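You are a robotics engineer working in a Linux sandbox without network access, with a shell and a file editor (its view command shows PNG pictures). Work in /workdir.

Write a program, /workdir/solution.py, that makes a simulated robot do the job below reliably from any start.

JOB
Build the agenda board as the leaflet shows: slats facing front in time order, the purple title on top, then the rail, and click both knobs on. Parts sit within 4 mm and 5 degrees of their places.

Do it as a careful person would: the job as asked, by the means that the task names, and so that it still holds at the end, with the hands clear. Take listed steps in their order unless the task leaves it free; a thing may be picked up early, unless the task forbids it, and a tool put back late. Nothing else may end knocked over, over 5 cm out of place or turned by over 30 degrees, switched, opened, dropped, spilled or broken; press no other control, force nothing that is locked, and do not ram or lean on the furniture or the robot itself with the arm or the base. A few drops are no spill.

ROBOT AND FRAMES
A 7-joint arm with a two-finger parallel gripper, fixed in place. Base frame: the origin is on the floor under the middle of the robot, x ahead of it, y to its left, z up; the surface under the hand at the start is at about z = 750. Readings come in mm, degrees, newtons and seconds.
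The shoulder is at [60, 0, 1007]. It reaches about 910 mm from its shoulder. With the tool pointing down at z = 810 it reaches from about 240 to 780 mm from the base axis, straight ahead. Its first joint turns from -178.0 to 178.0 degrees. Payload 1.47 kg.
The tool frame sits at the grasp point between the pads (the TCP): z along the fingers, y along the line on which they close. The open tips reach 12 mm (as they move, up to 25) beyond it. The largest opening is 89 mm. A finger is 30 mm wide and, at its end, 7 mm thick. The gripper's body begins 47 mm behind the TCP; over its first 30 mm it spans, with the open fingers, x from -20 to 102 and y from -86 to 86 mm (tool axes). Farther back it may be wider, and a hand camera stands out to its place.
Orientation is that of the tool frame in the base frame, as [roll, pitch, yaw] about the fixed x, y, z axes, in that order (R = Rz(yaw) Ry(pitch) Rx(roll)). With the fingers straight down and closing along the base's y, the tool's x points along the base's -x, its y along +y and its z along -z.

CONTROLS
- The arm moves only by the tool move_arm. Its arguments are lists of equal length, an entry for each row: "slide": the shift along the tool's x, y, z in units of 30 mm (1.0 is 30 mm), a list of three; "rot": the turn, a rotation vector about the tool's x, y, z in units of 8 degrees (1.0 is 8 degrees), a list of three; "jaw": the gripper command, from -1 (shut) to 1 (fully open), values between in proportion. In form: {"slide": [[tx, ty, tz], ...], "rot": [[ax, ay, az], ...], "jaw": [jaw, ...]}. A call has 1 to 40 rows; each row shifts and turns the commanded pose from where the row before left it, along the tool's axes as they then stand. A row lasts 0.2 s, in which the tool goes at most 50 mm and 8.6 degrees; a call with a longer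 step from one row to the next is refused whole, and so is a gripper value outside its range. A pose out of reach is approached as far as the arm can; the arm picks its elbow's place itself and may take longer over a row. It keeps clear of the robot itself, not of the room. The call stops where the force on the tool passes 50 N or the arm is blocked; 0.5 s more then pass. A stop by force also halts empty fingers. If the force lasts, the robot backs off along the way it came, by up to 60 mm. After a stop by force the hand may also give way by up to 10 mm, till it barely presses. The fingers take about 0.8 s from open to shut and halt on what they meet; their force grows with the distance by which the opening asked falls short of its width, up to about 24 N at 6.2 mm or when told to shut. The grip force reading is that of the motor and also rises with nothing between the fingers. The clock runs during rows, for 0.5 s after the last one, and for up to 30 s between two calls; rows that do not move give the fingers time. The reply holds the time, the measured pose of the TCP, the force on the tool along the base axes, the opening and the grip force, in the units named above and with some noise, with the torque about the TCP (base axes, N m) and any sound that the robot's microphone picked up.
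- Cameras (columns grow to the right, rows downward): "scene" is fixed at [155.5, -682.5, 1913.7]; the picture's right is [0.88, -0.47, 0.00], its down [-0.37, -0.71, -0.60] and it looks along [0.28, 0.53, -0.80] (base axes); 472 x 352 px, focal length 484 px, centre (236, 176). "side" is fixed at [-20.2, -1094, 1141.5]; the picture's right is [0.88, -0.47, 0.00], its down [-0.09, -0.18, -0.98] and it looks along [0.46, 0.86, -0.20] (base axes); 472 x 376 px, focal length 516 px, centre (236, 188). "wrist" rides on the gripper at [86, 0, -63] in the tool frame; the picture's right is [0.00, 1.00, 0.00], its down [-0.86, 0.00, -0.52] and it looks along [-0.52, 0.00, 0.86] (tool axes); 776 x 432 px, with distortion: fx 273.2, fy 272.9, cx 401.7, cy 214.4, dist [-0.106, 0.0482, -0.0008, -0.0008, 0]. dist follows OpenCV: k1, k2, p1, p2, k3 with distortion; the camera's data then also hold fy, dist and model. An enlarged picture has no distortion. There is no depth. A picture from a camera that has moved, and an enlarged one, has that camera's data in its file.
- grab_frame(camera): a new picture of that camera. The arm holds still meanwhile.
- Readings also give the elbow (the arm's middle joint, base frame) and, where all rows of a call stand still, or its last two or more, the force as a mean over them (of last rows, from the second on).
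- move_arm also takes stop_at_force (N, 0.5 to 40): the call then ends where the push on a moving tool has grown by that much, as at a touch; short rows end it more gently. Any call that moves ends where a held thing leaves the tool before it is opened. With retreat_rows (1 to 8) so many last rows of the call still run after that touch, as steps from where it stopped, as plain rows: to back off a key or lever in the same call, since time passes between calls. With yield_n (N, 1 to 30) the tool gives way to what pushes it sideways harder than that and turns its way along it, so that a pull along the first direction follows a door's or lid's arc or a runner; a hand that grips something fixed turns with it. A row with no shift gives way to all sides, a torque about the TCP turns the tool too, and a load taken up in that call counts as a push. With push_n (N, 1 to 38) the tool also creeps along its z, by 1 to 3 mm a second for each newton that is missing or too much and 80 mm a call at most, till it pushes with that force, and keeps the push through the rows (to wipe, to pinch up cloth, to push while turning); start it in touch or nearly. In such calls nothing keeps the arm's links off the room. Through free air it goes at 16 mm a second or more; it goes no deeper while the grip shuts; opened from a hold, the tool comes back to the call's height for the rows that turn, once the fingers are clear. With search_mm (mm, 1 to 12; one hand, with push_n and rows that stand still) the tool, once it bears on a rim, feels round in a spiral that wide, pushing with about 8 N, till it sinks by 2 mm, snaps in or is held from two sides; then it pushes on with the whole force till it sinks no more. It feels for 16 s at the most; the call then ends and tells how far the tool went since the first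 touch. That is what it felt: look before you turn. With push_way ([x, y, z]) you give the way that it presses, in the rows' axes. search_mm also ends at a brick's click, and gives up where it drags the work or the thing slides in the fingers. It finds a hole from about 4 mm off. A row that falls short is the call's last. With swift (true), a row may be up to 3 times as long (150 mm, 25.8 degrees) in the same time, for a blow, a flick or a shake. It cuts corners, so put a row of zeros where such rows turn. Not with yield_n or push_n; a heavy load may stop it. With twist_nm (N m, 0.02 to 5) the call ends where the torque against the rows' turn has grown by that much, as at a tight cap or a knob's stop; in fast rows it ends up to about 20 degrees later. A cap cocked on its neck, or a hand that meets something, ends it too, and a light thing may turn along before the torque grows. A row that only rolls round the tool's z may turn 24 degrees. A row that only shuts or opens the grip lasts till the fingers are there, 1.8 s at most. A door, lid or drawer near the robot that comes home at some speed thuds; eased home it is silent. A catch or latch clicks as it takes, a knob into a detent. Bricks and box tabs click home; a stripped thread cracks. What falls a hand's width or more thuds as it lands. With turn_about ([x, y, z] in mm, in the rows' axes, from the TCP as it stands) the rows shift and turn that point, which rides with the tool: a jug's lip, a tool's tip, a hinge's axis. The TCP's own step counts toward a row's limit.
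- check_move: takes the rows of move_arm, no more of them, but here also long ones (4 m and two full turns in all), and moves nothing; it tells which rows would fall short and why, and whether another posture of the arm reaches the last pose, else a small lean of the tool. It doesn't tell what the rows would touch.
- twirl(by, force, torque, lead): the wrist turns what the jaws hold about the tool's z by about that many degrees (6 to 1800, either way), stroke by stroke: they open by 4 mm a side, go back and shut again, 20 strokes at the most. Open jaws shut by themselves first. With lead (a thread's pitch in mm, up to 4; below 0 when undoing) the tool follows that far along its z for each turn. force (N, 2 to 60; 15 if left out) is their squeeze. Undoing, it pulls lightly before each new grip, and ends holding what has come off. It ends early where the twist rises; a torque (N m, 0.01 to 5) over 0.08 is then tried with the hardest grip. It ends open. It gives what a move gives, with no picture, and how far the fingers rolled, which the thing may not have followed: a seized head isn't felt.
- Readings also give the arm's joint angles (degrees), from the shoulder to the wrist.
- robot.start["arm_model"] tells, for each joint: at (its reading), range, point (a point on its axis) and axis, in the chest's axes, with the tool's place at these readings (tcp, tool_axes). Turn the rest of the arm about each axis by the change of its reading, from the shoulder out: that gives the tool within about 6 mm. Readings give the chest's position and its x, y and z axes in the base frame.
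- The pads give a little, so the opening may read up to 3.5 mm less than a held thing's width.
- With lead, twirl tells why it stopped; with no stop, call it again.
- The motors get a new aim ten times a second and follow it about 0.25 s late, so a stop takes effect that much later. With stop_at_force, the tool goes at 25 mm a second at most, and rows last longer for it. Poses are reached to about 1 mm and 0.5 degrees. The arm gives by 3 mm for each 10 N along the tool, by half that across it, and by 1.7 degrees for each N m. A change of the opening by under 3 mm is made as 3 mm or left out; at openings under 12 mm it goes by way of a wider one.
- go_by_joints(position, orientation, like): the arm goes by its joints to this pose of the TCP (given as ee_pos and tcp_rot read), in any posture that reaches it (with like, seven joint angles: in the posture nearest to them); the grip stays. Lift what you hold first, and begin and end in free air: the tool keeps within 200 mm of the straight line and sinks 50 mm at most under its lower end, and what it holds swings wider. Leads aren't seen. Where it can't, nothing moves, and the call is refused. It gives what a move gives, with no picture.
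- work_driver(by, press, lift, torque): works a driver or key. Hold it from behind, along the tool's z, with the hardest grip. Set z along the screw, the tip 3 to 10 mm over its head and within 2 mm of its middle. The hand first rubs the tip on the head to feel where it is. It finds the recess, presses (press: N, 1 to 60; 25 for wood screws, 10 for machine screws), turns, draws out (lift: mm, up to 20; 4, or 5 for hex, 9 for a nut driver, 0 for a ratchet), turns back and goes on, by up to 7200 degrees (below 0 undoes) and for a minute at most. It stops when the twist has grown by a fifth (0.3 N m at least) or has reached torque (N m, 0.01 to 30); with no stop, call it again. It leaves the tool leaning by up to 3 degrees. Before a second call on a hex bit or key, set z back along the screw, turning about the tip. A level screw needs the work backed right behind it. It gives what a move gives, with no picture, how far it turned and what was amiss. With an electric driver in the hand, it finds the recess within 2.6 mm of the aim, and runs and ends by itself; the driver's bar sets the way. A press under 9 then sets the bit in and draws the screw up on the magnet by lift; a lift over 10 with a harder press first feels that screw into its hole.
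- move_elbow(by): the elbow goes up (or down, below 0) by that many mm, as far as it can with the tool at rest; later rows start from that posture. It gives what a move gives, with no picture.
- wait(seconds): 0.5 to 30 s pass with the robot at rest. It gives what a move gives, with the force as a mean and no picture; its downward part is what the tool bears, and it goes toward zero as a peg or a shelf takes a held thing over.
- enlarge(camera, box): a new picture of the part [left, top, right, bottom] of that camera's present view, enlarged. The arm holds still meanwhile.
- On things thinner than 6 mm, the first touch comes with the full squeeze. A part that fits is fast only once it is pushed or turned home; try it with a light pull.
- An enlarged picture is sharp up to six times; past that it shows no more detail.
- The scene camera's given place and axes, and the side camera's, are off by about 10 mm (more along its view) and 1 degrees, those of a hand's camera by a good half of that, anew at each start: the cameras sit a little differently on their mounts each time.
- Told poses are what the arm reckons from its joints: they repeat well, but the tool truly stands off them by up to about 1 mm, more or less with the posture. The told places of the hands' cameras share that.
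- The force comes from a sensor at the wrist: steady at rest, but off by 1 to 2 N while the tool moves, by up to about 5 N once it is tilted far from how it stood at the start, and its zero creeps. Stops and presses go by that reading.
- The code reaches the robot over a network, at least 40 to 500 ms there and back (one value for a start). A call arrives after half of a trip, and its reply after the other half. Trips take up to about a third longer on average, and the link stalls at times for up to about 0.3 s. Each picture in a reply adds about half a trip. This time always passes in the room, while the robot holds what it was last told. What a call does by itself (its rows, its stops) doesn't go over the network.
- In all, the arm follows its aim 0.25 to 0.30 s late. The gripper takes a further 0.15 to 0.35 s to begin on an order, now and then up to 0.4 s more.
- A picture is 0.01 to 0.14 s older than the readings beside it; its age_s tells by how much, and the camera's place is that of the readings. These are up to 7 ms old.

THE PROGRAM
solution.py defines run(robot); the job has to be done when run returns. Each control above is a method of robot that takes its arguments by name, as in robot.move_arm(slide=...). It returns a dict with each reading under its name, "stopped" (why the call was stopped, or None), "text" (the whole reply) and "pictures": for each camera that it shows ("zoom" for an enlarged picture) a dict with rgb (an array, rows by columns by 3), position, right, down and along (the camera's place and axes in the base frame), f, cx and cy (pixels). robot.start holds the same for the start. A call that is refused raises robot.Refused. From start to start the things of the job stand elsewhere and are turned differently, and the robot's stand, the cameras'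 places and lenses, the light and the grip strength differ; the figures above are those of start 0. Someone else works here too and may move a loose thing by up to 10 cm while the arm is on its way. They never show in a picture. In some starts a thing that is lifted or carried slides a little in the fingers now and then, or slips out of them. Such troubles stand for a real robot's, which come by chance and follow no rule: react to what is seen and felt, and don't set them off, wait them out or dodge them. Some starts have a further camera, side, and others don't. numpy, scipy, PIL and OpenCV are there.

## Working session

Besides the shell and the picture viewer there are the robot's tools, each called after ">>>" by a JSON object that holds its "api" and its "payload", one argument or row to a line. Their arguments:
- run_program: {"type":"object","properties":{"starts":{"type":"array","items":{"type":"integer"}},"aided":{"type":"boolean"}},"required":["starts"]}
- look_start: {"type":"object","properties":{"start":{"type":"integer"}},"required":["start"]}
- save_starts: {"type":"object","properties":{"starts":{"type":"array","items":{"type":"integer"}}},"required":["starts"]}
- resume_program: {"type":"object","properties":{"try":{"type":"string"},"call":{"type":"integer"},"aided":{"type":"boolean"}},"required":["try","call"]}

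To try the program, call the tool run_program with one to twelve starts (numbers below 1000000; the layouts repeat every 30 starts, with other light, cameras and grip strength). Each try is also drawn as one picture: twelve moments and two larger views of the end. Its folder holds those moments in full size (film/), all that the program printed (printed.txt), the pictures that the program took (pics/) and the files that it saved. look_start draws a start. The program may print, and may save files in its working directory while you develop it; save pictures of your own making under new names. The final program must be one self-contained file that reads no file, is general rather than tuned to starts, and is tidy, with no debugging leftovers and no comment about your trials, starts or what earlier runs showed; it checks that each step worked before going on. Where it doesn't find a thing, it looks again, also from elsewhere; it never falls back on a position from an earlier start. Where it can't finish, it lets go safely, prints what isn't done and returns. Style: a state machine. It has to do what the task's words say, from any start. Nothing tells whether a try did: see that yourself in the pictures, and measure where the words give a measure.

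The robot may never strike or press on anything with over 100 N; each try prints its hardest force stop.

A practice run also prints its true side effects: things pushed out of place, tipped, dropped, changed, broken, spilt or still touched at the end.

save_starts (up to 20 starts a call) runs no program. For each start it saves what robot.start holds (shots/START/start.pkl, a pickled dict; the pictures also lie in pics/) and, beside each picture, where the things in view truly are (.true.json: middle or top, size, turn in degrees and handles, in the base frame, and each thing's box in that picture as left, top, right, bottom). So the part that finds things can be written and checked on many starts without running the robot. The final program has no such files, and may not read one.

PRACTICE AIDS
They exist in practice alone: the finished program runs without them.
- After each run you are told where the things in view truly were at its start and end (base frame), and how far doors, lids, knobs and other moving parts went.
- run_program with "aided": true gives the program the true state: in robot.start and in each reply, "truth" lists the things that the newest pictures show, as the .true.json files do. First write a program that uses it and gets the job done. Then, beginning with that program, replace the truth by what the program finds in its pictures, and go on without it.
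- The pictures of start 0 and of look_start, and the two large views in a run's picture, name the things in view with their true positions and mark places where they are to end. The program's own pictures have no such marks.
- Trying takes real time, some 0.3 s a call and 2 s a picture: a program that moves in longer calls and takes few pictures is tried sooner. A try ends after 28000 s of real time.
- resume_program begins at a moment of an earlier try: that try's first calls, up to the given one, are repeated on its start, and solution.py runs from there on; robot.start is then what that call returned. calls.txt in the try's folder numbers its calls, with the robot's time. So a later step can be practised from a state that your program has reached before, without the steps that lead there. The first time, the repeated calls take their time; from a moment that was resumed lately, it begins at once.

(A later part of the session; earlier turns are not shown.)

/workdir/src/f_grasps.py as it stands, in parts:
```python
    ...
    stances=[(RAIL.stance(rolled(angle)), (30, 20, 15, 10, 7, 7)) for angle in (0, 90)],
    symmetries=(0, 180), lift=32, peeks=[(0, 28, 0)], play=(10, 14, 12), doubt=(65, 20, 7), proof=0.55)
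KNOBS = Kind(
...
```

View /workdir/runs/050_start220/film.png

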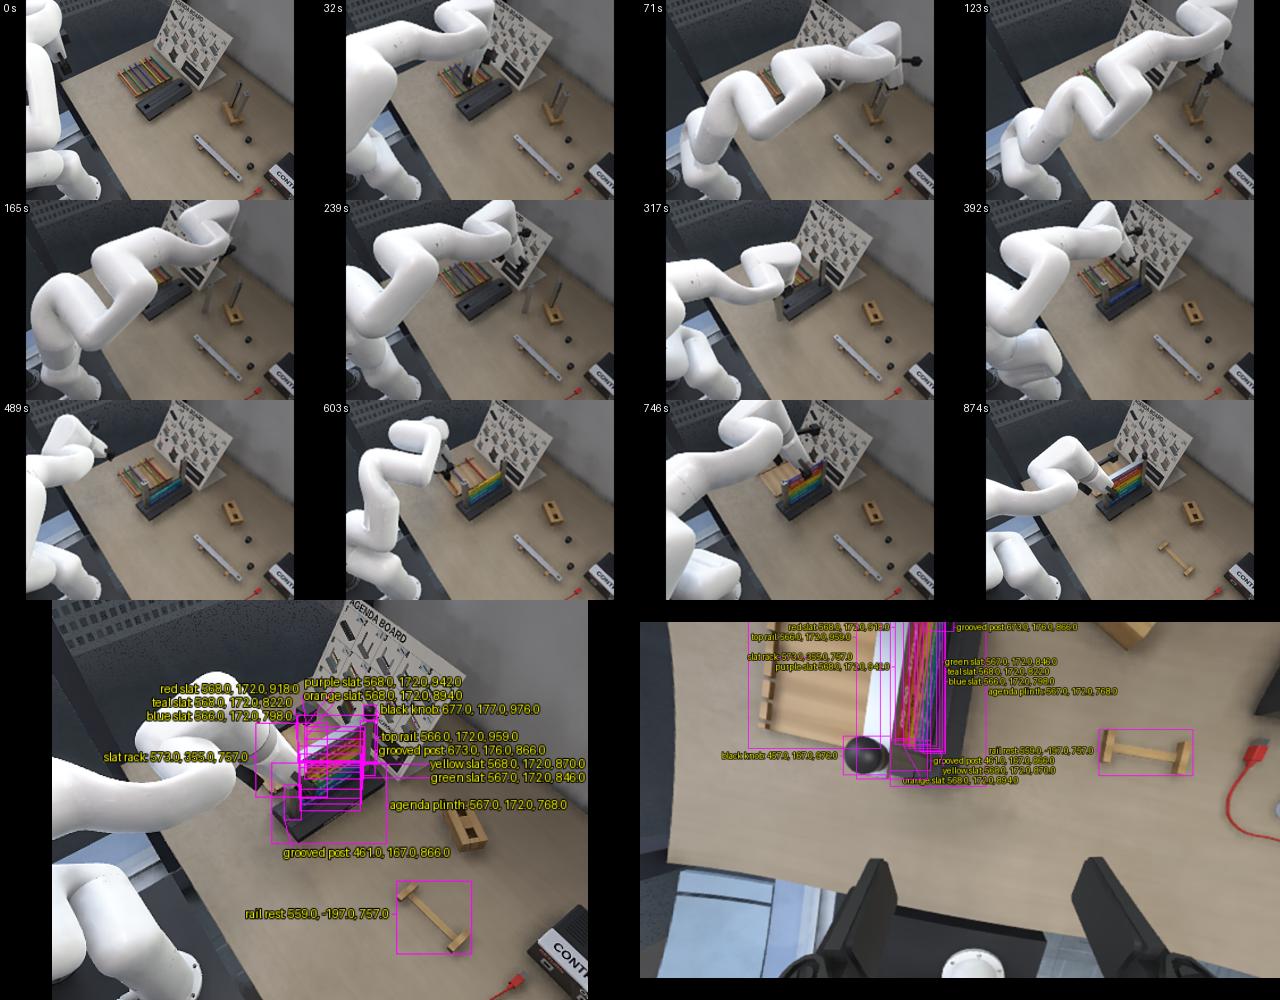

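```bash
cd /workdir; cat src/a_geometry.py
```

```text
"""Builds the agenda board: two posts, seven slats, the top rail and two knobs.

Everything is found with the wrist camera: roughly by colour and outline in a plan view of
the table, then exactly by fitting the part's edges in an enlarged picture. A state machine
takes each part through FIND, PICK, CARRY, INSERT and CHECK, and goes back to FIND when a
step did not work. Lengths are mm, angles degrees, poses 4x4 matrices in the base frame.
"""
import contextlib
import enum
import functools
import itertools
from dataclasses import dataclass, replace

import cv2
import numpy as np
from numpy.linalg import inv, norm
from scipy.ndimage import gaussian_filter1d, map_coordinates
from scipy.optimize import least_squares
from scipy.spatial import ConvexHull
from scipy.spatial.transform import Rotation

TABLE = 750.0
UP = np.array([0.0, 0.0, 1.0])
UPRIGHT = np.eye(4)
NOTHING = np.zeros((0, 4, 4))


# ------------------------------------------------------------------------------ geometry

def pose(position=(0, 0, 0), turn=(0, 0, 0)):
    """A pose from a position and a rotation vector."""
    result = np.eye(4)
    result[:3, :3] = Rotation.from_rotvec(turn, degrees=True).as_matrix()
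    result[:3, 3] = position
    return result


def level(x=0.0, y=0.0, z=0.0, yaw=0.0):
    return pose((x, y, z), (0, 0, yaw))


def pitched(angle):
    return pose(turn=(0, angle, 0))


def rolled(angle):
    return pose(turn=(angle, 0, 0))


def nudge(change):
    """A pose from six numbers: three shifts and three turns."""
    return pose(change[:3], change[3:6])


def raised(frame, height):
    return level(z=height) @ frame


def mapped(frame, points):
    return np.asarray(points, float) @ frame[:3, :3].T + frame[:3, 3]


def turn_of(frame):
    return Rotation.from_matrix(frame[:3, :3]).as_rotvec(degrees=True)


def bearing(vector):
    return np.degrees(np.arctan2(vector[1], vector[0]))


def toward(angle):
    return np.array([np.cos(np.radians(angle)), np.sin(np.radians(angle)), 0.0])


def wrapped(angle):
    return (angle + 180.0) % 360.0 - 180.0


def mean_level(frames):
    """The level pose on the table in the middle of those given."""
    mean = np.mean(frames, axis=0)
    return level(*mean[:2, 3], TABLE, bearing(mean[:3, 0]))


def difference(first, second):
    """Distance and angle between two poses."""
    step = inv(first) @ second
    return norm(step[:3, 3]), norm(turn_of(step))


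def unit(vectors):
    return vectors / (norm(vectors, axis=-1, keepdims=True) + 1e-12)


def across(vectors, axes):
    """Unit vectors along the part of `vectors` that is square to the unit vectors `axes`."""
    return unit(vectors - (vectors * axes).sum(axis=-1, keepdims=True) * axes)


def box(x, y, z):
    """A box, as the matrix that maps the cube from -1 to 1 onto these three ranges."""
    ranges = np.array([x, y, z], float)
    result = np.diag([*np.ptp(ranges, axis=1) / 2, 1.0])
    result[:3, 3] = ranges.mean(axis=1)
    return result


def grown(boxes, margin):
    boxes = np.array(boxes)
    boxes[:, :3, :3] *= 1 + margin / norm(boxes[:, :3, :3], axis=1, keepdims=True)
    return boxes


def gaps(moving, fixed, ample=25.0):
    """For each row of moving boxes, its least gap to the fixed ones; `ample` at the most."""
    extents = (np.abs(moving[..., None, :3, :3]).sum(axis=-1) + np.abs(fixed[:, :3, :3]).sum(axis=-1))
    near = (np.abs(moving[..., None, :3, 3] - fixed[:, :3, 3]) < extents + ample).all(axis=-1)
    rows, columns, partners = np.nonzero(near)
    first, second = moving[rows, columns, :3], fixed[partners, :3]
    edges = np.concatenate([first[..., :3], second[..., :3]], axis=-1)
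    sides = unit(edges.transpose(0, 2, 1))
    crossed = np.cross(sides[:, :3, None], sides[:, None, 3:]).reshape(-1, 9, 3)
    axes = unit(np.concatenate([sides, crossed + 1e-6 * sides[:, :1]], axis=1))
    apart = np.abs(axes @ (first - second)[..., 3:])[..., 0] - np.abs(axes @ edges).sum(axis=-1)
    least = np.full(len(moving), ample)
    np.minimum.at(least, rows, apart.max(axis=1, initial=-np.inf))
    return least


def headroom(boxes, fixed, least):
    """The smallest rise, from `least` on, that takes the boxes clear of the fixed ones."""
    rises = least + np.arange(0.0, 200.0, 10.0)
    return rises[(gaps(np.array([raised(boxes, rise) for rise in rises]), fixed) > 5).argmax()]


def behind(boxes, eye, points):
    """Which points are in or behind one of the boxes, as seen from the eye."""
    hidden = np.zeros(len(points), bool)
    for back in map(inv, boxes):
        start, rays = mapped(back, eye)[:, None], back[:3, :3] @ (points - eye).T + 1e-12
        low, high = (-1 - start) / rays, (1 - start) / rays
        enters = np.maximum(np.minimum(low, high).max(axis=0), 0)
        hidden |= enters < np.minimum(np.maximum(low, high).min(axis=0), 1)
    return hidden


def box_corners(x, y, z):
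    return np.array(list(itertools.product(x, y, z)), float)


def lathe_corners(profile, x=0.0, facets=24):
    return np.array([radius * toward(angle) + (x, 0, z) for radius, z in profile
                     for angle in np.arange(facets) * 360.0 / facets])


class Solid:
    """A convex body: its face planes and its edges, each with the normals on both sides."""

    def __init__(self, corners):
        hull = ConvexHull(corners)
        self.corners = corners
        self.planes = np.unique(hull.equations.round(6), axis=0)
        normals = hull.equations[:, :3]
        self.edges = [(*corners[np.delete(hull.simplices[face], k)], normals[face], normals[other])
                      for face, others in enumerate(hull.neighbors)
                      for k, other in enumerate(others)
                      if other > face and normals[face] @ normals[other] < 0.9999]

    def heights(self, points):
        return points @ self.planes[:, :3].T + self.planes[:, 3]

    def hides(self, eye, points):
        """Which points lie behind the body, as seen from the eye."""
        near, far = self.heights(eye) + 0.1, self.heights(points) + 0.1
        crossing = near / np.where(near == far, 1e-9, near - far)
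        enters = np.where((near > 0) & (far <= 0), crossing, 0.0).max(axis=1)
        leaves = np.where((near <= 0) & (far > 0), crossing, 1.0).min(axis=1)
        return (enters < leaves) & ~((near > 0) & (far > 0)).any(axis=1)


class Shape:
    """Convex bodies joined to one part, with sample points along the edges that may show."""

    def __init__(self, bodies, lines=(), spacing=4.0, creases=True):
        self.solids = [Solid(corners) for corners in bodies]
        self.corners = np.vstack(bodies)
        self.low, self.high = self.corners.min(axis=0), self.corners.max(axis=0)
        self.middle = (self.low + self.high) / 2
        self.boxes = np.array([box(*zip(body.min(axis=0), body.max(axis=0))) for body in bodies])
        self.creases = creases
        groups = [self._sample(lines, spacing)] if lines else []
        for solid in self.solids:
            samples = self._sample(solid.edges, spacing)
            for other in self.solids:
                if other is not solid:
                    samples = samples[other.heights(samples[:, 0]).max(axis=1) > 0.05]
            groups.append(samples)
        self.points, self.tangents, self.left, self.right = np.vstack(groups).transpose(1, 0, 2)

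    @staticmethod
    def _sample(edges, spacing):
        samples = []
        for start, end, left, right in edges:
            length = norm(end - start)
            count = max(1, int(length / spacing), min(8, int(length / 0.8)) if length > 4 else 0)
            for share in (np.arange(count) + 1) / (count + 1):
                samples.append([start + share * (end - start), (end - start) / length, left, right])
        return np.array(samples)

    def showing(self, eye):
        """Which samples lie on the outline or on a clearly seen crease."""
        rays = eye - self.points
        rays /= norm(rays, axis=1, keepdims=True)
        left, right = (rays * self.left).sum(axis=1), (rays * self.right).sum(axis=1)
        shown = (left > 0) != (right > 0)
        if self.creases:
            sharp = (self.left * self.right).sum(axis=1) < 0.5
            shown |= sharp & (np.minimum(left, right) > 0.15)
        for solid in self.solids:
            shown[shown] &= ~solid.hides(eye, self.points[shown])
        return shown

    def stance(self, attitude):
        """The pose in which the shape lies on the ground in that attitude, over the origin."""
        x, y, _ = mapped(attitude, self.middle)
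        return level(-x, -y, -mapped(attitude, self.corners)[:, 2].min()) @ attitude

    def centre(self, at):
        """The level pose in the middle of the shape at `at`, x along its longest level extent."""
        extents = at[:2, :3] * (self.high - self.low)
        return level(*mapped(at, self.middle), bearing(extents[:, norm(extents, axis=0).argmax()]))

    def heights(self, at):
        """The lowest and the highest level of the shape at `at`."""
        levels = mapped(at, self.corners)[:, 2]
        return levels.min(), levels.max()


# ------------------------------------------------------------------------------- the kit
# Each part has its origin in the middle of its underside, x along it and its front at -y.

PLINTH_HEIGHT = 36.0
SOCKET_X, SOCKET_FLOOR = 106.0, 7.5
POST_HEIGHT, PIN_HEIGHT, PIN_X = 198.0, 18.0, -4.0
POST_TOP = SOCKET_FLOOR + POST_HEIGHT
HOLE_X = SOCKET_X - PIN_X
POST_SEATS = [level(SOCKET_X, 0, SOCKET_FLOOR, 180), level(-SOCKET_X, 0, SOCKET_FLOOR, 0)]
SLAT_HEIGHT, RAIL_HEIGHT, KNOB_HEIGHT = 24.0, 8.0, 26.0
BLOCK_SOCKET_X, HOLDER_FLOOR, SLOT_DEPTH, REST_HEIGHT = 30.0, 6.0, 9.0, 14.0

# The slats from the bottom up, as the leaflet shows them, with the range of their hues when
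# the table's colour is taken for white.
SLAT_HUES = {"blue": (212, 234), "teal": (172, 208), "green": (85, 170), "yellow": (42, 72),
             "orange": (15, 39), "red": (-20, 13), "purple": (236, 285)}


def groove_lip(side):
    section = [(2.9, 0), (9, 0), (9, POST_HEIGHT), (5.9, POST_HEIGHT), (2.9, POST_HEIGHT - 6)]
    return np.array([(x, side * y, z) for x in (5, 12) for y, z in section], float)


def hole_rim(x, radius, z):
    ring = lathe_corners([(radius, z)], x)
    return [(start, end, UP, -UP) for start, end in zip(ring, np.roll(ring, 1, axis=0))]


PLINTH = Shape([np.vstack([box_corners((-135, 135), (-55, 55), (2.7, 20)),
                           box_corners((-135, 135), (-28, 28), (PLINTH_HEIGHT,))])], creases=False)
POST = Shape([box_corners((-12, 5), (-9, 9), (0, POST_HEIGHT)), groove_lip(1), groove_lip(-1),
              lathe_corners([(4, POST_HEIGHT), (4, POST_HEIGHT + 13),
                             (2, POST_HEIGHT + PIN_HEIGHT)], PIN_X, 12)], spacing=5.0)
SLAT = Shape([box_corners((-100, 100), (-2.5, 2.5), (0, SLAT_HEIGHT))])
RAIL = Shape([box_corners((-123.75, 123.75), (-10.75, 10.75), (0, RAIL_HEIGHT))],    # halfway up its bevel
             hole_rim(HOLE_X, 5.35, RAIL_HEIGHT) + hole_rim(-HOLE_X, 5.35, RAIL_HEIGHT))
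KNOB = Shape([lathe_corners([(11, 0), (11, 14)]),
              lathe_corners([(11, 13), (12.5, 16), (12.5, 21), (7, KNOB_HEIGHT)])], creases=False)

# Where the print is on a front face: its half length, the face's depth, and its range of heights.
PLINTH_FACE, SLAT_FACE = (80, PLINTH.high[1], (4, 16)), (70, SLAT.high[1], (6, 18))

FLAT_SLATS = [SLAT.stance(rolled(angle)) for angle in (90, -90)]
UPENDED_SLAT = SLAT.stance(rolled(180))
LYING_POSTS = [POST.stance(pitched(90) @ level(yaw=angle)) for angle in (0, 90, 180, 270)]
LYING_KNOB, TIPPED_KNOB, UPENDED_KNOB = [KNOB.stance(pitched(angle)) for angle in (82, 145, 180)]
```

```bash
cd /workdir; cat src/b_vision.py src/c_survey.py
```

```text
# -------------------------------------------------------------------------------- vision

class Picture:
    """A wrist camera picture. `mount` corrects the told camera pose; `hand` masks the fingers."""

    def __init__(self, data, mount, hand=()):
        self.rgb = np.ascontiguousarray(data["rgb"])
        self.told = np.eye(4)
        axes = np.column_stack([data["right"], data["down"], data["along"]])
        self.told[:3, :3] = Rotation.from_matrix(axes).as_matrix()
        self.told[:3, 3] = data["position"]
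        self.camera = self.told @ mount
        self.focal = np.array([data["f"], data.get("fy", data["f"])])
        self.centre = np.array([data["cx"], data["cy"]]) - 0.5
        self.distortion = data.get("dist")
        self.size = np.array(self.rgb.shape[1::-1])
        self.hand = list(hand)
        self.tones = cv2.GaussianBlur(np.log(self.rgb.astype(np.float32) + 25), (0, 0), 0.8)

    def project(self, points):
        """Pixels of points in the camera's frame; what is out of view lands outside."""
        plane = np.clip(points[..., :2] / np.maximum(points[..., 2:], 1e-3), -3, 3)
        if self.distortion is not None:
            k1, k2, p1, p2 = self.distortion[:4]
            x, y = plane[..., 0], plane[..., 1]
            r2 = x * x + y * y
            gain = 1 + k1 * r2 + k2 * r2 * r2
            plane = np.stack([x * gain + 2 * p1 * x * y + p2 * (r2 + 2 * x * x),
                              y * gain + 2 * p2 * x * y + p1 * (r2 + 2 * y * y)], axis=-1)
        return plane * self.focal + self.centre

    def inside(self, pixels, border=2.0):
        return ((pixels > border) & (pixels < self.size - 1 - border)).all(axis=-1)

    def covered(self, points, others=()):
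        """Which base-frame points are behind the hand or behind other boxes."""
        return behind([*self.hand, *others], self.camera[:3, 3], points)

    def sample(self, image, points, others=()):
        """The image's values at a grid of base-frame points, and where these are in view."""
        pixels = self.project(mapped(inv(self.camera), points)).astype(np.float32)
        seen = self.inside(pixels)
        seen[seen] = ~self.covered(points[seen], others)
        return cv2.remap(image, pixels[..., 0], pixels[..., 1], cv2.INTER_LINEAR), seen


def face_grid(frame, xs, ys, zs):
    """A two-dimensional grid of points on a face; one of the three ranges is a single value."""
    grid = np.stack(np.meshgrid(xs, ys, zs, indexing="ij"), axis=-1).squeeze()
    return mapped(frame, grid)


class Sight:
    """The edges of one shape that one picture should show when the shape is near `frame`."""

    def __init__(self, picture, shape, frame, others=()):
        self.picture = picture
        shown = shape.showing(mapped(inv(frame), picture.camera[:3, 3]))
        points = mapped(frame, shape.points[shown])
        pixels = picture.project(mapped(inv(picture.camera), points))
        shown[shown] = picture.inside(pixels, 4) & ~picture.covered(points, others)
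        self.points, self.tangents = shape.points[shown], shape.tangents[shown]
        ways = np.abs(self.tangents).argmax(axis=1)
        self.weights = 1 / np.sqrt(np.bincount(ways, minlength=3)[ways] + 4)
        size = shape.high - shape.low
        self.lengthwise = size[ways] > 2 * np.median(size)

    def pixels(self, relative):
        """Where the samples fall, the edges' normals there, and the pixels per mm."""
        points = mapped(relative, self.points)
        pixels = self.picture.project(points)
        along = self.picture.project(points + 0.01 * self.tangents @ relative[:3, :3].T) - pixels
        along /= norm(along, axis=1, keepdims=True) + 1e-12
        return pixels, along[:, ::-1] * (1, -1), self.picture.focal[0] / np.median(points[:, 2])

    def edges(self, relative, reach):
        """The picture's best edge within `reach` mm of each sample, and whether there is one."""
        pixels, normals, scale = self.pixels(relative)
        reach = np.clip(reach * scale, 2.5, 30)
        steps = np.arange(-reach - 1, reach + 1.01, 0.5)
        along = normals[:, ::-1] * (1, -1)
        grid = (pixels[:, None, None] + steps[:, None, None] * normals[:, None, None]
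                + np.arange(-2, 3)[:, None] * along[:, None, None])
        profile = np.stack([map_coordinates(self.picture.tones[..., channel],
                                            [grid[..., 1], grid[..., 0]], order=1, mode="nearest")
                            for channel in range(3)], axis=-1).mean(axis=2)
        slope = norm(profile[:, 2:] - profile[:, :-2], axis=-1)
        before, peak, after, steps = slope[:, :-2], slope[:, 1:-1], slope[:, 2:], steps[2:-2]
        merit = ((peak >= before) & (peak >= after)) * np.sqrt(peak) * np.exp(-(steps / reach) ** 2)
        best = np.arange(len(merit)), merit.argmax(axis=1)
        bend = np.minimum(before[best] - 2 * peak[best] + after[best], -1e-9)
        offsets = steps[best[1]] + np.clip(0.25 * (before[best] - after[best]) / bend, -0.5, 0.5)
        clear = (merit[best] > 0) & (peak[best] > 0.025)
        return pixels + offsets[:, None] * normals, normals, clear, scale

    def hits(self, relative):
        """Which samples lie on an edge of the picture."""
        found, normals, clear, scale = self.edges(relative, 1.2)
        misses = np.abs(((self.pixels(relative)[0] - found) * normals).sum(axis=1))
        return clear & (misses < max(1.2, 0.4 * scale))

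    def contrast(self, relative, look):
        """How much the image `look` differs between the two sides of the edges."""
        if len(self.points) < 12:
            return 0.0
        pixels, normals, scale = self.pixels(relative)
        first, second = [map_coordinates(look, (pixels + side * scale * normals).T[::-1], order=1)
                         for side in (2, -2)]
        return np.abs(first - second).mean()

    def darkness(self, relative, middle):
        """By how much a round shape with that middle is darker than most of what lies around it."""
        if len(self.points) < 12:
            return 0.0
        pixels, centre = self.pixels(relative)[0], self.picture.project(mapped(relative, middle))
        inside, outside = [map_coordinates(self.picture.tones.mean(axis=2),
                                           (centre + share * (pixels - centre)).T[::-1],
                                           order=1, mode="nearest") for share in (0.75, 1.35)]
        return np.median(outside - inside)

    def scores(self, relatives, step, tones):
        """How well each of many poses puts the samples on edges of `tones`, to `step` mm."""
        _, normals, scale = self.pixels(relatives[len(relatives) // 2])
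        blur = max(1.0, 0.45 * step * scale)
        soft = cv2.GaussianBlur(tones, (0, 0), blur).reshape(*tones.shape[:2], -1)
        dy, dx = np.gradient(soft * blur, axis=(0, 1))
        tensor = np.stack([dx * dx, 2 * dx * dy, dy * dy], axis=-1).sum(axis=2)
        keep = np.linspace(0, len(normals) - 1, min(160, len(normals))).astype(int)
        nx, ny = normals[keep].T
        across, lengthwise = np.c_[nx * nx, nx * ny, ny * ny], np.c_[ny * ny, -nx * ny, nx * nx]
        scores = []
        for batch in np.array_split(relatives, len(relatives) // 2000 + 1):
            points = self.points[keep] @ batch[:, :3, :3].transpose(0, 2, 1) + batch[:, None, :3, 3]
            pixels = self.picture.project(points)
            column, row = np.clip(np.rint(pixels), 0, self.picture.size - 1).astype(int).T
            local = tensor[row.T, column.T]
            strength = np.sqrt(np.maximum((local * (across - 2 * lengthwise)).sum(axis=-1), 0))
            scores.append(np.average(self.picture.inside(pixels) * strength / (strength + 0.04),
                                     axis=1, weights=self.weights[keep]))
        return np.concatenate(scores)


def support_of(sights, relatives):
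    """From 0 to 1: how well the pictures confirm both the long edges and the ends."""
    if not sights:
        return 0.0
    hits = np.concatenate([sight.hits(relative) for sight, relative in zip(sights, relatives)])
    lengthwise = np.concatenate([sight.lengthwise for sight in sights])
    sides, ends = [hits[group].mean() if group.sum() > 4 else hits.mean()
                   for group in (lengthwise, ~lengthwise)]
    return np.sqrt(sides * (0.1 + 0.9 * ends))


def refine(sights, relatives, sigma, start=None, reaches=(2.5, 1.5, 1.0, 0.6, 0.4)):
    """Robust least squares: the parameters for which `relatives(parameters)`, the poses of
    the sights' shapes in their cameras, fit the pictures. `sigma` is their prior spread."""
    sigma = np.maximum(sigma, 1e-6)
    values = np.zeros(len(sigma)) if start is None else np.array(start, float)
    free = np.flatnonzero(sigma > 1e-5)
    for reach in reaches:
        found = [sight.edges(relative, reach) for sight, relative in zip(sights, relatives(values))]

        def misses(trial):
            return np.concatenate([
                ((sight.picture.project(mapped(relative, sight.points)) - pixels) * normals)
                .sum(axis=1)[clear]
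                for sight, relative, (pixels, normals, clear, _)
                in zip(sights, relatives(trial), found)])

        slack = np.concatenate([np.full(clear.sum(), max(0.6, 0.3 * reach * scale))
                                for _, _, clear, scale in found])
        now = misses(values)
        slopes = np.column_stack([(misses(values + 0.01 * np.eye(len(values))[k]) - now) / 0.01
                                  for k in free])
        for _ in range(4):
            weights = 0.5 / (1 + (now / slack) ** 2) ** 2
            normal = slopes.T @ (slopes * weights[:, None]) + np.diag(sigma[free] ** -2)
            values[free] -= np.linalg.solve(
                normal, slopes.T @ (weights * now) + values[free] / sigma[free] ** 2)
            now = misses(values)
    return values


def likely_changes(sights, pivot, lever, span, tones, count):
    """Searches a grid of changes of pose for the best few that are far apart. Yields each with
    the grid's step; where the span is small, no change at all comes first."""
    squares = mapped(lever, sights[0].points) ** 2
    radii = np.sqrt(np.percentile(squares.sum(axis=1, keepdims=True) - squares, 80, axis=0))
    travel = np.array(span) * np.r_[1, 1, 1, np.radians(radii)]
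    step = 1.2
    if travel.max() < 7:
        yield np.zeros(6), step
    while np.prod(2 * np.ceil(travel / step) + 1) > 16000:
        step *= 1.1
    changes = np.array(list(itertools.product(*[
        np.linspace(-reach, reach, 2 * int(np.ceil(way / step)) + 1)
        for reach, way in zip(span, travel)])))
    trials = np.tile(np.eye(4), (len(changes), 1, 1))
    trials[:, :3, :3] = Rotation.from_rotvec(changes[:, 3:], degrees=True).as_matrix()
    trials[:, :3, 3] = changes[:, :3]
    scores = sum(sight.scores(inv(sight.picture.camera) @ pivot @ trials @ lever, step,
                              tones(sight.picture)) for sight in sights)
    for _ in range(count):
        if scores.max() >= 0:
            best = changes[scores.argmax()]
            scores[np.abs((changes - best) * travel / np.maximum(span, 1e-9)).max(axis=1) < 2.5 * step] = -1
            yield best, step


def locate(pictures, shape, guess, span, sigma, others=(), pivot=None, tones=None):
    """The shape's pose near `guess`, and the share of its edges that the pictures confirm.

    Both `span` (how far to search) and `sigma` (how freely to fit) give three shifts and three
    turns in the axes of `pivot`, by default the shape's own at its middle. `tones` may turn a
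    picture into an image in which only this shape stands out."""
    if pivot is None:
        pivot = guess @ pose(shape.middle)
    lever = inv(pivot) @ guess

    def sights_at(frame):
        sights = [Sight(picture, shape, frame, others) for picture in pictures]
        return [sight for sight in sights if len(sight.points) >= 12]

    def relatives(change):
        return [inv(sight.picture.camera) @ pivot @ nudge(change) @ lever for sight in sights]

    best, sights = (guess, 0.0), sights_at(guess)
    for values, step in sights and likely_changes(
            sights, pivot, lever, span, tones or (lambda picture: picture.tones), 1 if tones else 3):
        for reaches in ((1.5 * step, step, 1.0), (1.0, 0.6, 0.4)):
            sights = sights_at(pivot @ nudge(values) @ lever)
            if sights:
                values = refine(sights, relatives, sigma, values, reaches)
        support = support_of(sights, relatives(values))
        if support > best[1] + 0.03:
            best = pivot @ nudge(values) @ lever, support
        if support > 0.92:
            break
    return best


def calibrate(pictures, sightings, others):
    """From the plinth's poses as fitted in each picture: the correction of the camera's mount
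    under which all pictures show one plinth, the pose of that, and its support. Each told pose
    may also stray a little on its own."""
    plinth = mean_level(sightings)
    sigma = np.r_[6, 6, 6, 0.5, 0.5, 0.5, 8, 8, 0.4, 0.01, 0.01, 3,
                  np.tile([0.45, 0.45, 0.45, 0.15, 0.15, 0.15], len(pictures))]

    def relatives(values):
        return [inv(picture.told @ nudge(stray) @ nudge(values[:6])) @ plinth @ nudge(values[6:12])
                for picture, stray in zip(pictures, values[12:].reshape(-1, 6))]

    def corners(poses):
        return np.ravel([picture.project(mapped(relative, PLINTH.corners))
                         for picture, relative in zip(pictures, poses)])

    seen = corners([inv(picture.camera) @ at for picture, at in zip(pictures, sightings)])
    values = least_squares(lambda trial: np.r_[corners(relatives(trial)) - seen, trial / sigma],
                           np.zeros(len(sigma)), loss="soft_l1", x_scale=sigma).x
    for reaches in ((4, 3, 2), (1.5, 1.0, 0.6, 0.6)):
        sights = [Sight(picture, PLINTH, picture.camera @ relative, others)
                  for picture, relative in zip(pictures, relatives(values))]
        values = refine(sights, relatives, sigma, values, reaches)
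    return nudge(values[:6]), plinth @ nudge(values[6:12]), support_of(sights, relatives(values))


def streaks_on_rail(picture, at, others):
    """How much the tones differ across the top of a rail at that pose; 0 if it doesn't show."""
    grid = face_grid(at, np.arange(-100, 101, 2), np.arange(-8, 9), [RAIL_HEIGHT])
    tones, seen = picture.sample(picture.tones, grid, others)
    spreads = np.ptp(tones[seen.all(axis=1)], axis=1).max(axis=-1)
    return np.median(spreads) if len(spreads) else 0.0


def print_marks(picture, frame, half_length, half_depth, heights):
    """How much each spot on the front face of the thing at `frame` stands out, and which show."""
    facing = unit(mapped(inv(frame), picture.camera[:3, 3]) + (0, half_depth, 0))[1] < -0.12
    grid = face_grid(frame, np.arange(-half_length, half_length, 0.4), [-half_depth],
                     np.arange(*heights, 0.4))
    tones, seen = picture.sample(picture.tones, grid)
    return norm(tones - cv2.blur(tones, (1, 25)), axis=-1), seen & facing


def print_contrast(picture, *face):
    """How strongly a front face is lettered; 0 if it doesn't show."""
    marks, seen = print_marks(picture, *face)
    return np.percentile(marks[seen], 90) if seen.mean() > 0.5 else 0.0


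def print_pattern(picture, at):
    """How the print is spread along the front of a slat at that pose, as a unit vector."""
    marks, seen = print_marks(picture, at, 85, SLAT.high[1], (10, 18))
    pattern = gaussian_filter1d((marks * seen).mean(axis=1), 4)
    return unit(pattern - pattern.mean())


def lettering(pictures, at, face=SLAT_FACE, faintest=0.08):
    """From 1 if the front of a part at that pose shows print to -1 if it is blank; 0 if unseen."""
    contrast = max(print_contrast(picture, at, *face) for picture in pictures)
    return np.tanh((contrast - faintest) / 0.02) if contrast else 0.0


# -------------------------------------------------------------------------------- survey

def ramp(values, low, high):
    return np.clip((values - low) / (high - low), 0, 1).astype(np.float32)


def look_of(rgb, table, look):
    """How much each pixel has the look, from 0 to 1, judged against the table's colour. A look
    is a slat's name, "wood", "metal", "dark", "black", or "any" for all but the table."""
    soft = cv2.GaussianBlur(rgb.astype(np.float32), (0, 0), 0.7)
    if look in SLAT_HUES:
        hue, saturation, value = cv2.split(cv2.cvtColor(soft / np.float32(table), cv2.COLOR_RGB2HSV))
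        low, high = SLAT_HUES[look]
        least = {"green": 0.22, "purple": 0.28, "teal": 0.33}.get(look, 0.42)
        return (ramp(np.abs(wrapped(hue - (low + high) / 2)) - (high - low) / 2, 3, -3)
                * ramp(saturation, least - 0.07, least + 0.07) * ramp(value, 0.12, 0.3))
    red, green, blue = cv2.split(np.log((soft + 8) / np.float32(table + 8)))
    warm, bright = red - blue, (red + green + blue) / 3
    plain = ramp(np.abs(green - (red + blue) / 2), 0.25, 0.15)
    if look == "wood":
        return ramp(warm, 0.08, 0.25) * ramp(warm, 1.1, 0.8) * plain
    if look == "metal":
        return ramp(warm, -0.06, -0.22) * ramp(warm, -0.9, -0.7) * ramp(bright, -0.9, -0.6) * plain
    if look == "dark":
        return ramp(bright, -0.25, -0.6) * ramp(warm, 0.0, -0.15) * plain
    if look == "black":
        return ramp(bright, -0.55, -0.95) * ramp(warm, 0.35, 0.15)
    return np.maximum(ramp(np.abs(warm), 0.1, 0.22), ramp(bright, -0.6, -0.9))


class Survey:
    """Plan views of the table from wide pictures, in which things are spotted by their look."""

    CELL = 3.0
    XS, YS = np.arange(220.0, 975.0, CELL), np.arange(-580.0, 860.0, CELL)

    def __init__(self, pictures, others=()):
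        self.pictures, self.others = pictures, others
        self.plan = functools.cache(self._plan)
        self.colours = [self._table_colour(picture) for picture in pictures]
        self.colour = np.mean(self.colours, axis=0)
        taken, known = self.plan("any", TABLE)
        self.bare = (taken < 0.5) & (known > 0)
        self.edge = self.YS[self.bare.sum(axis=0) * self.CELL > 110].max(initial=0.0)

    def _grid(self, z):
        return face_grid(np.eye(4), self.XS, self.YS, [z])

    def _table_colour(self, picture):
        """The commonest warm tint on the table's plane."""
        rgb, seen = picture.sample(picture.rgb, self._grid(TABLE)[::4, self.YS < 500][:, ::4])
        warm = np.log((rgb[seen, 0] + 8.0) / (rgb[seen, 2] + 8.0))
        return np.median(rgb[seen][warm >= np.percentile(warm, 40)], axis=0)

    def _plan(self, look, z):
        """How much each cell at that height has the look, and whether it was seen. A slat's
        colour counts in any picture, all else only where all that show the cell agree."""
        views = [picture.sample(look_of(picture.rgb, colour, look), self._grid(z), self.others)
                 for picture, colour in zip(self.pictures, self.colours)]
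        looks, seen = map(np.array, zip(*views))
        merged = (looks * seen).max(axis=0) if look in SLAT_HUES else np.where(seen, looks, 1).min(axis=0)
        return np.float32(merged * seen.any(axis=0)), np.float32(seen.any(axis=0))

    def spot(self, look, z, length, width, gap, rim, near=None):
        """Level poses on the table of patches of that look, height and size, the best first.
        From `gap` mm outside the patch, a rim has to look different. Patches count the more,
        the closer they are to the pose `near`."""
        alike, known = self.plan(look, z)
        other = known - (alike if look in SLAT_HUES else self.plan("any", z)[0])
        away = 0.0 if near is None else norm(self._grid(z)[..., :2] - near[:2, 3], axis=-1)
        likely = np.float32((self.YS < self.edge) / (1 + (away / 300) ** 2))
        layers = np.dstack([alike * likely, known, other])
        boxes = [tuple(2 * int((side / 2 + grown) / self.CELL) + 1 for side in (length, width))
                 for grown in (0, gap, gap + rim)]
        inner, between, outer = np.prod(boxes, axis=1)
        middle, apart = np.array(alike.shape) / 2, max(0.4 * length, 24)
        patches = []
        step = 180.0 if length == width else np.degrees(max(10.0, width / 3) / length)
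        for yaw in np.arange(0.0, 180.0, step):
            axes = level(yaw=yaw)[:2, :2]
            half = (middle @ np.abs(axes)).astype(int)
            warp = np.c_[axes, middle - axes @ half]
            turned = cv2.warpAffine(layers, warp[::-1], tuple(2 * half),
                                    flags=cv2.INTER_LINEAR | cv2.WARP_INVERSE_MAP)
            sums = [cv2.boxFilter(turned, -1, box, normalize=False) for box in boxes]
            inside, around = sums[0] / inner, (sums[2] - sums[1]) / (outer - between)
            scores = (inside[..., 0] / np.maximum(inside[..., 1], 0.8)
                      * (around[..., 2] / np.maximum(around[..., 1], 0.8)) ** 3)
            for _ in range(6):
                _, score, _, cell = cv2.minMaxLoc(scores)
                cv2.circle(scores, cell, int(apart / self.CELL), 0, -1)
                x, y = warp @ (*cell, 1) * self.CELL + (self.XS[0], self.YS[0])
                patches.append((score, level(x, y, TABLE, yaw)))
        distinct = []
        for score, at in sorted(patches, key=lambda patch: -patch[0]):
            if score > 0.06 and all(difference(at, other)[0] > apart for other in distinct):
                distinct.append(at)
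        return distinct

    def clearance(self, points):
        """How far the points are from whatever is not bare table."""
        bare = cv2.medianBlur(np.uint8(self.bare), 3)
        distances = cv2.distanceTransform(np.pad(bare, 1), cv2.DIST_L2, 3)[1:-1, 1:-1] * self.CELL
        cells = (points[..., :2] - (self.XS[0], self.YS[0])) / self.CELL
        return map_coordinates(distances, np.moveaxis(cells, -1, 0), order=1)

    def clutter(self, points):
        """Boxes for whatever stands around the points of a part, the part itself left out."""
        levels = np.array([10, 24, 40, 60, 80])
        solid = np.cumprod([self.plan("any", TABLE + z)[0][::3, ::3] > 0.5 for z in levels], axis=0)
        grid, heights = self._grid(TABLE)[::3, ::3], (solid.T * levels).max(axis=-1).T
        away = norm(grid[:, :, None, :2] - points[:, :2], axis=-1).min(axis=-1)
        chosen = (heights > 0) & (away > 16) & (away < 130)
        return np.array([pose(foot) @ box((-4, 4), (-4, 4), (0, height))
                         for foot, height in zip(grid[chosen], heights[chosen])]).reshape(-1, 4, 4)
```

```bash
cd /workdir; cat src/d_motion.py src/e_arm.py
```

```text
# --------------------------------------------------------------------------------- reach

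SHOULDER = np.array([60.0, 0.0, 1007.0])
UPPER_ARM, FOREARM, ELBOW_OFFSET, WRIST_OFFSET, HAND_LENGTH = 297.6, 351.1, 77.5, 76.0, 247.0
LEAST_STRETCH, MOST_STRETCH, MOST_ROLL, NEAREST_EYE = 190.0, 641.0, 163.0, 280.0
LEAST_BEND, SAFE_BEND = 2.0, 12.0
FULL_OPENING, FINGER_REACH = 89.0, 25.0
DOWN = rolled(180)
HAND_BODY = np.array([box((-30, 30), (-52, 52), (-100, -47)), box((-38, 38), (-52, 52), (-154, -100)),
                      box((-56, -33), (-17, 17), (-122, -84)), box((-38, 38), (-38, 38), (-200, -154)),
                      pose((92.7, 0, -74), (0, -31, 0)) @ box((-14, 14), (-22, 22), (-14, 14)),
                      pose((65, 0, -105), (0, -42, 0)) @ box((-36, 36), (-15, 15), (-7, 7))])


def finger_boxes(opening):
    """The fingers and their links in the tool frame; the tips draw back as they open."""
    half = opening / 2
    tip = FINGER_REACH - 13 * (opening / FULL_OPENING) ** 2
    sections = [((half, half + 9), (tip - 12, tip)), ((half, half + 13), (tip - 40, tip - 12)),
                ((0.6 * half + 4, half + 28), (-36, tip - 40)), ((8, 0.7 * half + 55), (-57, -32))]
    return np.array([box((-15, 15), side * np.array(ys), zs) for ys, zs in sections for side in (1, -1)])


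def aimed(position, heading, tilt):
    """The tool pointing down with its camera toward `heading`, then tilted that way."""
    return level(*position, heading) @ DOWN @ pitched(tilt)


def heading_of(tool):
    return bearing((tool[0, 0] - tool[1, 1], tool[1, 0] + tool[0, 1]))


def on_its_side(tool):
    """Whether one finger is above the other."""
    return abs(tool[2, 1]) > 0.7


def withdrawn(tool, distance):
    """The tool drawn off a part: upward, unless a finger is under the part."""
    return tool @ level(z=-1.3 * distance) if on_its_side(tool) else raised(tool, distance)


def azimuth(point):
    return bearing(point - SHOULDER)


def stretch(tools):
    """The least distance from shoulder to wrist with which the tool poses are reached."""
    axis = tools[..., :3, 2]
    back = SHOULDER - tools[..., :3, 3] + HAND_LENGTH * axis
    return norm(back - WRIST_OFFSET * across(back, axis), axis=-1)


def posture(tools):
    """With the elbow up: the wrist, the elbow, the way from the tool's axis to the wrist, and the
    way from there along the forearm."""
    axis = tools[..., :3, 2]
    top = tools[..., :3, 3] - HAND_LENGTH * axis
    forearm_end = SHOULDER
    for _ in range(3):
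        offset = across(forearm_end - top, axis)
        wrist = top + WRIST_OFFSET * offset
        line, length = unit(wrist - SHOULDER), norm(wrist - SHOULDER, axis=-1, keepdims=True)
        foot = np.clip((length + (UPPER_ARM ** 2 - FOREARM ** 2) / length) / 2, -UPPER_ARM, UPPER_ARM)
        elbow = SHOULDER + foot * line + np.sqrt(UPPER_ARM ** 2 - foot ** 2) * across(UP, line)
        forearm_end = elbow + ELBOW_OFFSET * across(elbow - SHOULDER + UP, unit(wrist - elbow))
    return wrist, elbow, offset, unit(forearm_end - wrist)


def wrist_roll(tools):
    """The last joint's angle, which is zero with the camera facing away from the robot."""
    offset = posture(tools)[2]
    return np.degrees(np.arctan2((offset * tools[..., :3, 1]).sum(axis=-1),
                                 -(offset * tools[..., :3, 0]).sum(axis=-1)))


def wrist_bend(tools):
    """The angle between forearm and tool; a little below zero, the wrist may flip over."""
    _, _, offset, forearm = posture(tools)
    return np.degrees(np.arctan2((forearm * offset).sum(axis=-1),
                                 -(forearm * tools[..., :3, 2]).sum(axis=-1)))


def spare_reach(tools):
    """How far the poses are from the arm's limits: mm of stretch or degrees of roll."""
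    span = stretch(tools)
    return min(MOST_STRETCH - span.max(), span.min() - LEAST_STRETCH,
               MOST_ROLL - np.abs(wrist_roll(tools)).max())


def within_reach(tools):
    """The poses, drawn toward or away from the robot as far as the arm's stretch needs."""
    tools = tools.copy()
    for _ in range(6):
        span = stretch(tools)[..., None]
        outward = across(tools[..., :3, 3] - SHOULDER, UP)
        tools[..., :3, 3] += outward * (np.clip(span, LEAST_STRETCH, MOST_STRETCH) - span)
    return tools


def link_boxes(start, end, upward, width, height, overhang):
    along = unit(end - start)
    upward = across(upward, along)
    length = norm(end - start, axis=-1, keepdims=True) / 2 + overhang
    boxes = np.tile(np.eye(4), (len(along), 1, 1))
    boxes[:, :3] = np.stack([along * length, np.cross(upward, along) * width, upward * height,
                             (start + end) / 2], axis=-1)
    return boxes


def arm_boxes(tools):
    """For each tool pose the boxes of the links. The forearm swings out to one side of the wrist."""
    wrist, elbow, offset, forearm = posture(tools)
    side = np.cross(offset, tools[:, :3, 2])
    bulge = wrist + 50 * side
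    return np.stack([link_boxes(wrist - WRIST_OFFSET * offset, wrist, tools[:, :3, 2], 55, 47, 40),
                     link_boxes(bulge, bulge + 105 * forearm, np.cross(side, forearm), 60, 48, 42),
                     link_boxes(wrist, elbow, UP, 58, 48, 0),
                     link_boxes(elbow, SHOULDER, UP, 65, 55, 0)], axis=1)


def body_boxes(tools, carried):
    """For each tool pose the boxes of arm and hand; `carried` adds boxes in the tool frame."""
    return np.concatenate([tools[:, None] @ np.concatenate([HAND_BODY, carried]), arm_boxes(tools)], axis=1)


def line_between(start, goal, step, turn_step, unwind=False):
    """Poses after `start` up to `goal`. With `unwind` the tool turns about the vertical the
    way round that keeps the last joint off its stop, else the short way."""
    turn = 0.0
    if unwind:
        wanted = azimuth(goal[:3, 3]) - azimuth(start[:3, 3]) - wrist_roll(goal) + wrist_roll(start)
        turn = wanted + wrapped(heading_of(goal) - heading_of(start) - wanted)
    lean = turn_of(inv(start) @ level(yaw=-turn) @ goal)
    way = goal[:3, 3] - start[:3, 3]
    count = int(max(norm(way) / step, (abs(turn) + norm(lean)) / turn_step)) + 1
    shares = np.arange(1, count + 1)[:, None] / count
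    poses = np.tile(np.eye(4), (count, 1, 1))
    poses[:, :3, :3] = (Rotation.from_rotvec(shares * turn * UP, degrees=True).as_matrix()
                        @ start[:3, :3] @ Rotation.from_rotvec(shares * lean, degrees=True).as_matrix())
    poses[:, :3, 3] = start[:3, 3] + shares * way
    return poses


def plan_route(start, goal, carried, obstacles, margin=18.0):
    """The shortest route by up to two waypoints that keeps clear of the obstacles, as legs of
    poses; None if there is none. Near a tight end, that end's own gap is enough. No detour
    leads toward the back of the table, where the leaflet stands, and none flips the wrist."""
    ends = np.array([start, goal])
    end_gaps = gaps(body_boxes(ends, carried), obstacles)
    least_bend = min(SAFE_BEND, wrist_bend(ends).min() - 3)

    def leg(first, last):
        poses = within_reach(line_between(first, last, 20.0, 4.0, unwind=True))
        poses[-1] = last
        if wrist_bend(poses).min() < least_bend or (np.abs(np.diff(wrist_roll(poses))) > 90).any():
            return None
        away = norm(poses[:, None, :3, 3] - ends[:, :3, 3], axis=-1)
        needed = np.minimum(margin, (end_gaps - 1 + 0.1 * away).min(axis=1))
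        return poses if (gaps(body_boxes(poses, carried), obstacles) >= needed).all() else None

    shifts = np.array([(0, 0, height) + side * toward(90 + angle) for height in (0, 50, 110, 220)
                       for side, count in ((0, 1), (70, 5), (170, 5))
                       for angle in np.arange(count) * 45.0])
    options = [np.array([end, *within_reach(np.array([pose(shift) @ end for shift in shifts[1:]]))])
               for end in ends]
    leaving = functools.cache(lambda k: leg(start, options[0][k]))
    arriving = functools.cache(lambda k: leg(options[1][k], goal))
    detours = norm(shifts * (1.5, 1.5, 1), axis=1)
    lengths = (detours[:, None] + detours
               + norm(options[0][:, None, :3, 3] - options[1][:, :3, 3], axis=-1))
    tried = 0
    for out, back in zip(*np.unravel_index(np.argsort(lengths, axis=None), lengths.shape)):
        if (out and leaving(out) is None) or (back and arriving(back) is None):
            continue
        middle = leg(options[0][out], options[1][back])
        if middle is not None:
            return [leaving(out)] * bool(out) + [middle] + [arriving(back)] * bool(back)
        tried += 1
        if tried > 1500:
            break
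    return None


def plan_detour(start, goal, carried, obstacles):
    """A route by way of a high place at which the tool points down; None if there is none."""
    place = np.array([480.0, goal[1, 3] / 2, 1150.0])
    via = aimed(place, azimuth(place) - wrist_roll(goal), 0)
    there, onward = plan_route(start, via, carried, obstacles), plan_route(via, goal, carried, obstacles)
    return there and onward and there + onward


# ----------------------------------------------------------------------------------- arm

class Trouble(Exception):
    """A step did not work."""


class Arm:
    """The robot's controls in terms of poses: `tool` is where the tool is, `aim` where it was sent."""

    def __init__(self, robot):
        self.robot = robot
        self.sounds = ""
        self.bias = np.eye(4)                          # the steady error of the pose readings
        self._note(robot.start)
        self.aim, self.opening = self.tool, FULL_OPENING
        self.mount = np.eye(4)
        self.wide_angle = Picture(robot.start["pictures"]["wrist"], self.mount)
        self.lens = inv(self.tool) @ self.wide_angle.told
        self.pairs = [(self.reading, self.wide_angle.told)]

    def _note(self, reply):
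        self.reading = np.eye(4)
        self.reading[:3, :3] = Rotation.from_euler("xyz", reply["tcp_rot"], degrees=True).as_matrix()
        self.tool = pose(reply["ee_pos"]) @ self.bias @ self.reading
        self.reading[:3, 3] = reply["ee_pos"]
        self.width, self.elbow = reply["width"], np.array(reply["elbow"])
        self.joints, self.load = np.array(reply["joint angles"], float), -reply["contact_force"][2]
        self.sounds += str(reply.get("heard", ""))

    @property
    def flipped(self):
        return abs(self.joints[4]) > 90 and self.joints[5] < 0

    @property
    def twisted(self):
        return self.flipped or abs(self.joints[2]) > 60

    @property
    def elbow_drift(self):
        """How far the elbow has swung from the place for which routes are planned."""
        return norm(self.elbow - posture(self.tool)[1])

    def follow(self, poses, **options):
        """Sends the tool through the poses, one a row; false if it was stopped on the way."""
        for first in range(0, len(poses), 40):
            rows = np.array(poses[first:first + 40])
            steps = inv(np.array([self.aim, *rows[:-1]])) @ rows
            reply = self.robot.move_arm(slide=(steps[:, :3, 3] / 30).tolist(),
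                                        rot=[(turn_of(step) / 8).tolist() for step in steps],
                                        jaw=[2 * self.opening / FULL_OPENING - 1] * len(rows), **options)
            self._note(reply)
            if reply["stopped"] or "leant on" in reply["text"]:
                way = np.vstack([line_between(start, goal, 0.25, 0.25)
                                 for start, goal in zip([self.aim, *rows], rows)])
                misses = way - self.tool
                self.aim = way[norm(misses[:, :3, :3], axis=(1, 2)).argmin()]
                self.aim[:3, 3] = way[norm(misses[:, :3, 3], axis=1).argmin(), :3, 3]
                return False
            self.aim = rows[-1]
        return True

    def slide(self, *goals, step=40.0, **options):
        """Goes in straight lines through the goals, `step` mm a row."""
        return self.follow([row for start, goal in zip([self.aim, *goals], goals)
                            for row in line_between(start, goal, step, min(8.0, step))], **options)

    def settle(self, goal, focus=(0, 0, 0)):
        """Shifts the aim until the tool's point `focus` stands where `goal` puts it. The arm
        turns in steps of half a degree, so only shifts can do that."""
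        for gain in (1.0, 0.6):
            error = mapped(goal, focus) - mapped(self.tool, focus)
            if norm(error) < 0.85:
                break
            self.follow([pose(gain * error) @ self.aim] * 2)

    def travel(self, goal, obstacles, load=NOTHING):
        """Goes to the goal on a free route, with the boxes `load` in the hand."""
        task = self.aim, goal, np.concatenate([finger_boxes(self.width), load]), obstacles
        legs = plan_route(*task) or plan_detour(*task)
        if legs is None:
            raise Trouble("there is no free route")
        for poses in legs:
            if not self.slide(*poses[::-2][::-1], step=48.0):
                raise Trouble("the arm was stopped on its way")
        if self.elbow_drift > 90:
            self._note(self.robot.move_elbow(by=200))
        if np.greater(difference(self.tool, goal), (2.5, 1.0)).any():
            self.follow([self.aim] * 3)
        if np.greater(difference(self.tool, goal), (3, 1.2)).any():
            self.aim = self.tool
            self.slide(goal, step=10)
        error = (self.tool - goal)[:3, 3]
        self.aim = pose(error * (1.0 if norm(error) > 3 else 0.3)) @ self.aim
        if norm(error) > 8:
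            raise Trouble("the arm fell short")

    def wipe(self, shift):
        """Moves by the shift, bearing lightly on whatever is under the fingertips."""
        self.slide(shift @ self.aim, step=2.5, push_n=float(np.clip(3.5 - self.load, 2, 9)),
                   push_way=(-self.aim[2, :3]).tolist())
        self.aim = self.tool

    def rise_to(self, height):
        if height > self.aim[2, 3] + 1:
            self.slide(within_reach(raised(self.aim, height - self.aim[2, 3])), step=20)

    def leave(self, height):
        """Takes the open fingers off a part and up to that height."""
        if on_its_side(self.aim):
            self.slide(withdrawn(self.aim, 35), step=10)
        self.rise_to(height)

    def unfold(self, goal):
        """Rises and, if it can, goes by the joints to the goal, so that the elbow is up."""
        self.rise_to(goal[2, 3])
        orientation = Rotation.from_matrix(goal[:3, :3]).as_euler("xyz", degrees=True)
        with contextlib.suppress(self.robot.Refused):
            for _ in range(2):
                like = self.joints.copy()
                like[::2] = azimuth(goal[:3, 3]), 0, 0, wrist_roll(goal)
                self._note(self.robot.go_by_joints(position=goal[:3, 3].tolist(),
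                                                   orientation=orientation.tolist(), like=like.tolist()))
                self.aim = goal
                if self.elbow_drift < 20:
                    break

    def set_opening(self, opening):
        if opening != self.opening:
            self.opening = opening
            self.follow([self.aim])

    def _reconcile(self):
        """Fits the camera's place on the tool and the bias of the readings to all the pairs of a
        reading and a camera pose so far, so that both tell the same place of the tool."""
        errors = [inv(reading) @ camera @ inv(self.lens) for reading, camera in self.pairs]
        terms = [np.c_[np.eye(3), reading[:3, :3].T] for reading, _ in self.pairs]
        values = [np.c_[error[:3, 3], turn_of(error)] for error in errors]
        fit = np.linalg.lstsq(np.vstack([*terms, 0.6 * np.eye(6)[3:]]),
                              np.vstack([*values, np.zeros((3, 2))]), rcond=None)[0]
        self.lens, self.bias = pose(*fit[:3].T) @ self.lens, pose(*fit[3:].T)

    def _picture(self, data, margin=0.0):
        picture = Picture(data, self.mount)
        if difference(self.tool @ self.lens, picture.told)[0] < 2.5:
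            self.pairs.append((self.reading, picture.told))
            self._reconcile()
        self.tool = picture.told @ inv(self.lens)
        picture.hand = list(self.tool @ grown([*finger_boxes(self.width), HAND_BODY[0]], margin))
        return picture

    def wide_picture(self):
        return self._picture(self.robot.grab_frame(camera="wrist")["pictures"]["wrist"], 6.0)

    def close_picture(self, points, margin):
        """An enlarged picture of the points, as far as they are in view, and `margin` mm around."""
        around = (points[:, None] + margin * np.vstack([np.eye(3), -np.eye(3)])).reshape(-1, 3)
        pixels = self.wide_angle.project(mapped(inv(self.tool @ self.lens @ self.mount), around))
        size = self.wide_angle.size
        low, high = np.clip(pixels.min(axis=0), 0, size), np.clip(pixels.max(axis=0), 0, size)
        half = np.maximum(high - low, size / 6) / 2
        middle = np.clip((low + high) / 2, half, size - half)
        corners = np.rint([*middle - half, *middle + half]).astype(int).tolist()
        return self._picture(self.robot.enlarge(camera="wrist", box=corners)["pictures"]["zoom"])

    def overlook(self, eye, target, turn=0.0):
        """The tool pose that puts the camera at `eye`, or as near as it gets, looking at `target`;
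        `turn` is the camera's heading relative to the way from the robot."""
        eye = eye + max(0.0, NEAREST_EYE - norm((eye - SHOULDER)[:2])) * toward(azimuth(eye))
        heading = azimuth(eye) + turn
        ahead = np.degrees(np.arctan2((target - eye) @ toward(heading), eye[2] - target[2]))
        tool = aimed((0, 0, 0), heading, np.clip(ahead + 18, 0, 45))
        tool[:3, 3] = eye - mapped(tool, self.lens[:3, 3])
        return within_reach(tool)
```

```bash
cd /workdir; sed -i 's/doubt=(65, 20, 7), proof=0.55)/doubt=(65, 20, 7), proof=0.52)/' src/f_grasps.py; grep -n "proof=0.52" src/f_grasps.py; dev/build.sh final; awk 'length > 110' solution.py; wc -l solution.py; python3 -m pyflakes solution.py 2>&1 | head; grep -n -i -E "truth|open\(|pickle|imwrite|debug|start [0-9]|trial" solution.py | head; python3 -c "import solution"; cp -r src tmp/src_051; cp solution.py tmp/final_051.py
```

```text
138:    symmetries=(0, 180), lift=32, peeks=[(0, 28, 0)], play=(10, 14, 12), doubt=(65, 20, 7), proof=0.52)
2202 solution.py
python3.13: No module named pyflakes
449:        def misses(trial):
454:                in zip(sights, relatives(trial), found)])
484:    trials = np.tile(np.eye(4), (len(changes), 1, 1))
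485:    trials[:, :3, :3] = Rotation.from_rotvec(changes[:, 3:], degrees=True).as_matrix()
486:    trials[:, :3, 3] = changes[:, :3]
487:    scores = sum(sight.scores(inv(sight.picture.camera) @ pivot @ trials @ lever, step,
545:    values = least_squares(lambda trial: np.r_[corners(relatives(trial)) - seen, trial / sigma],
```

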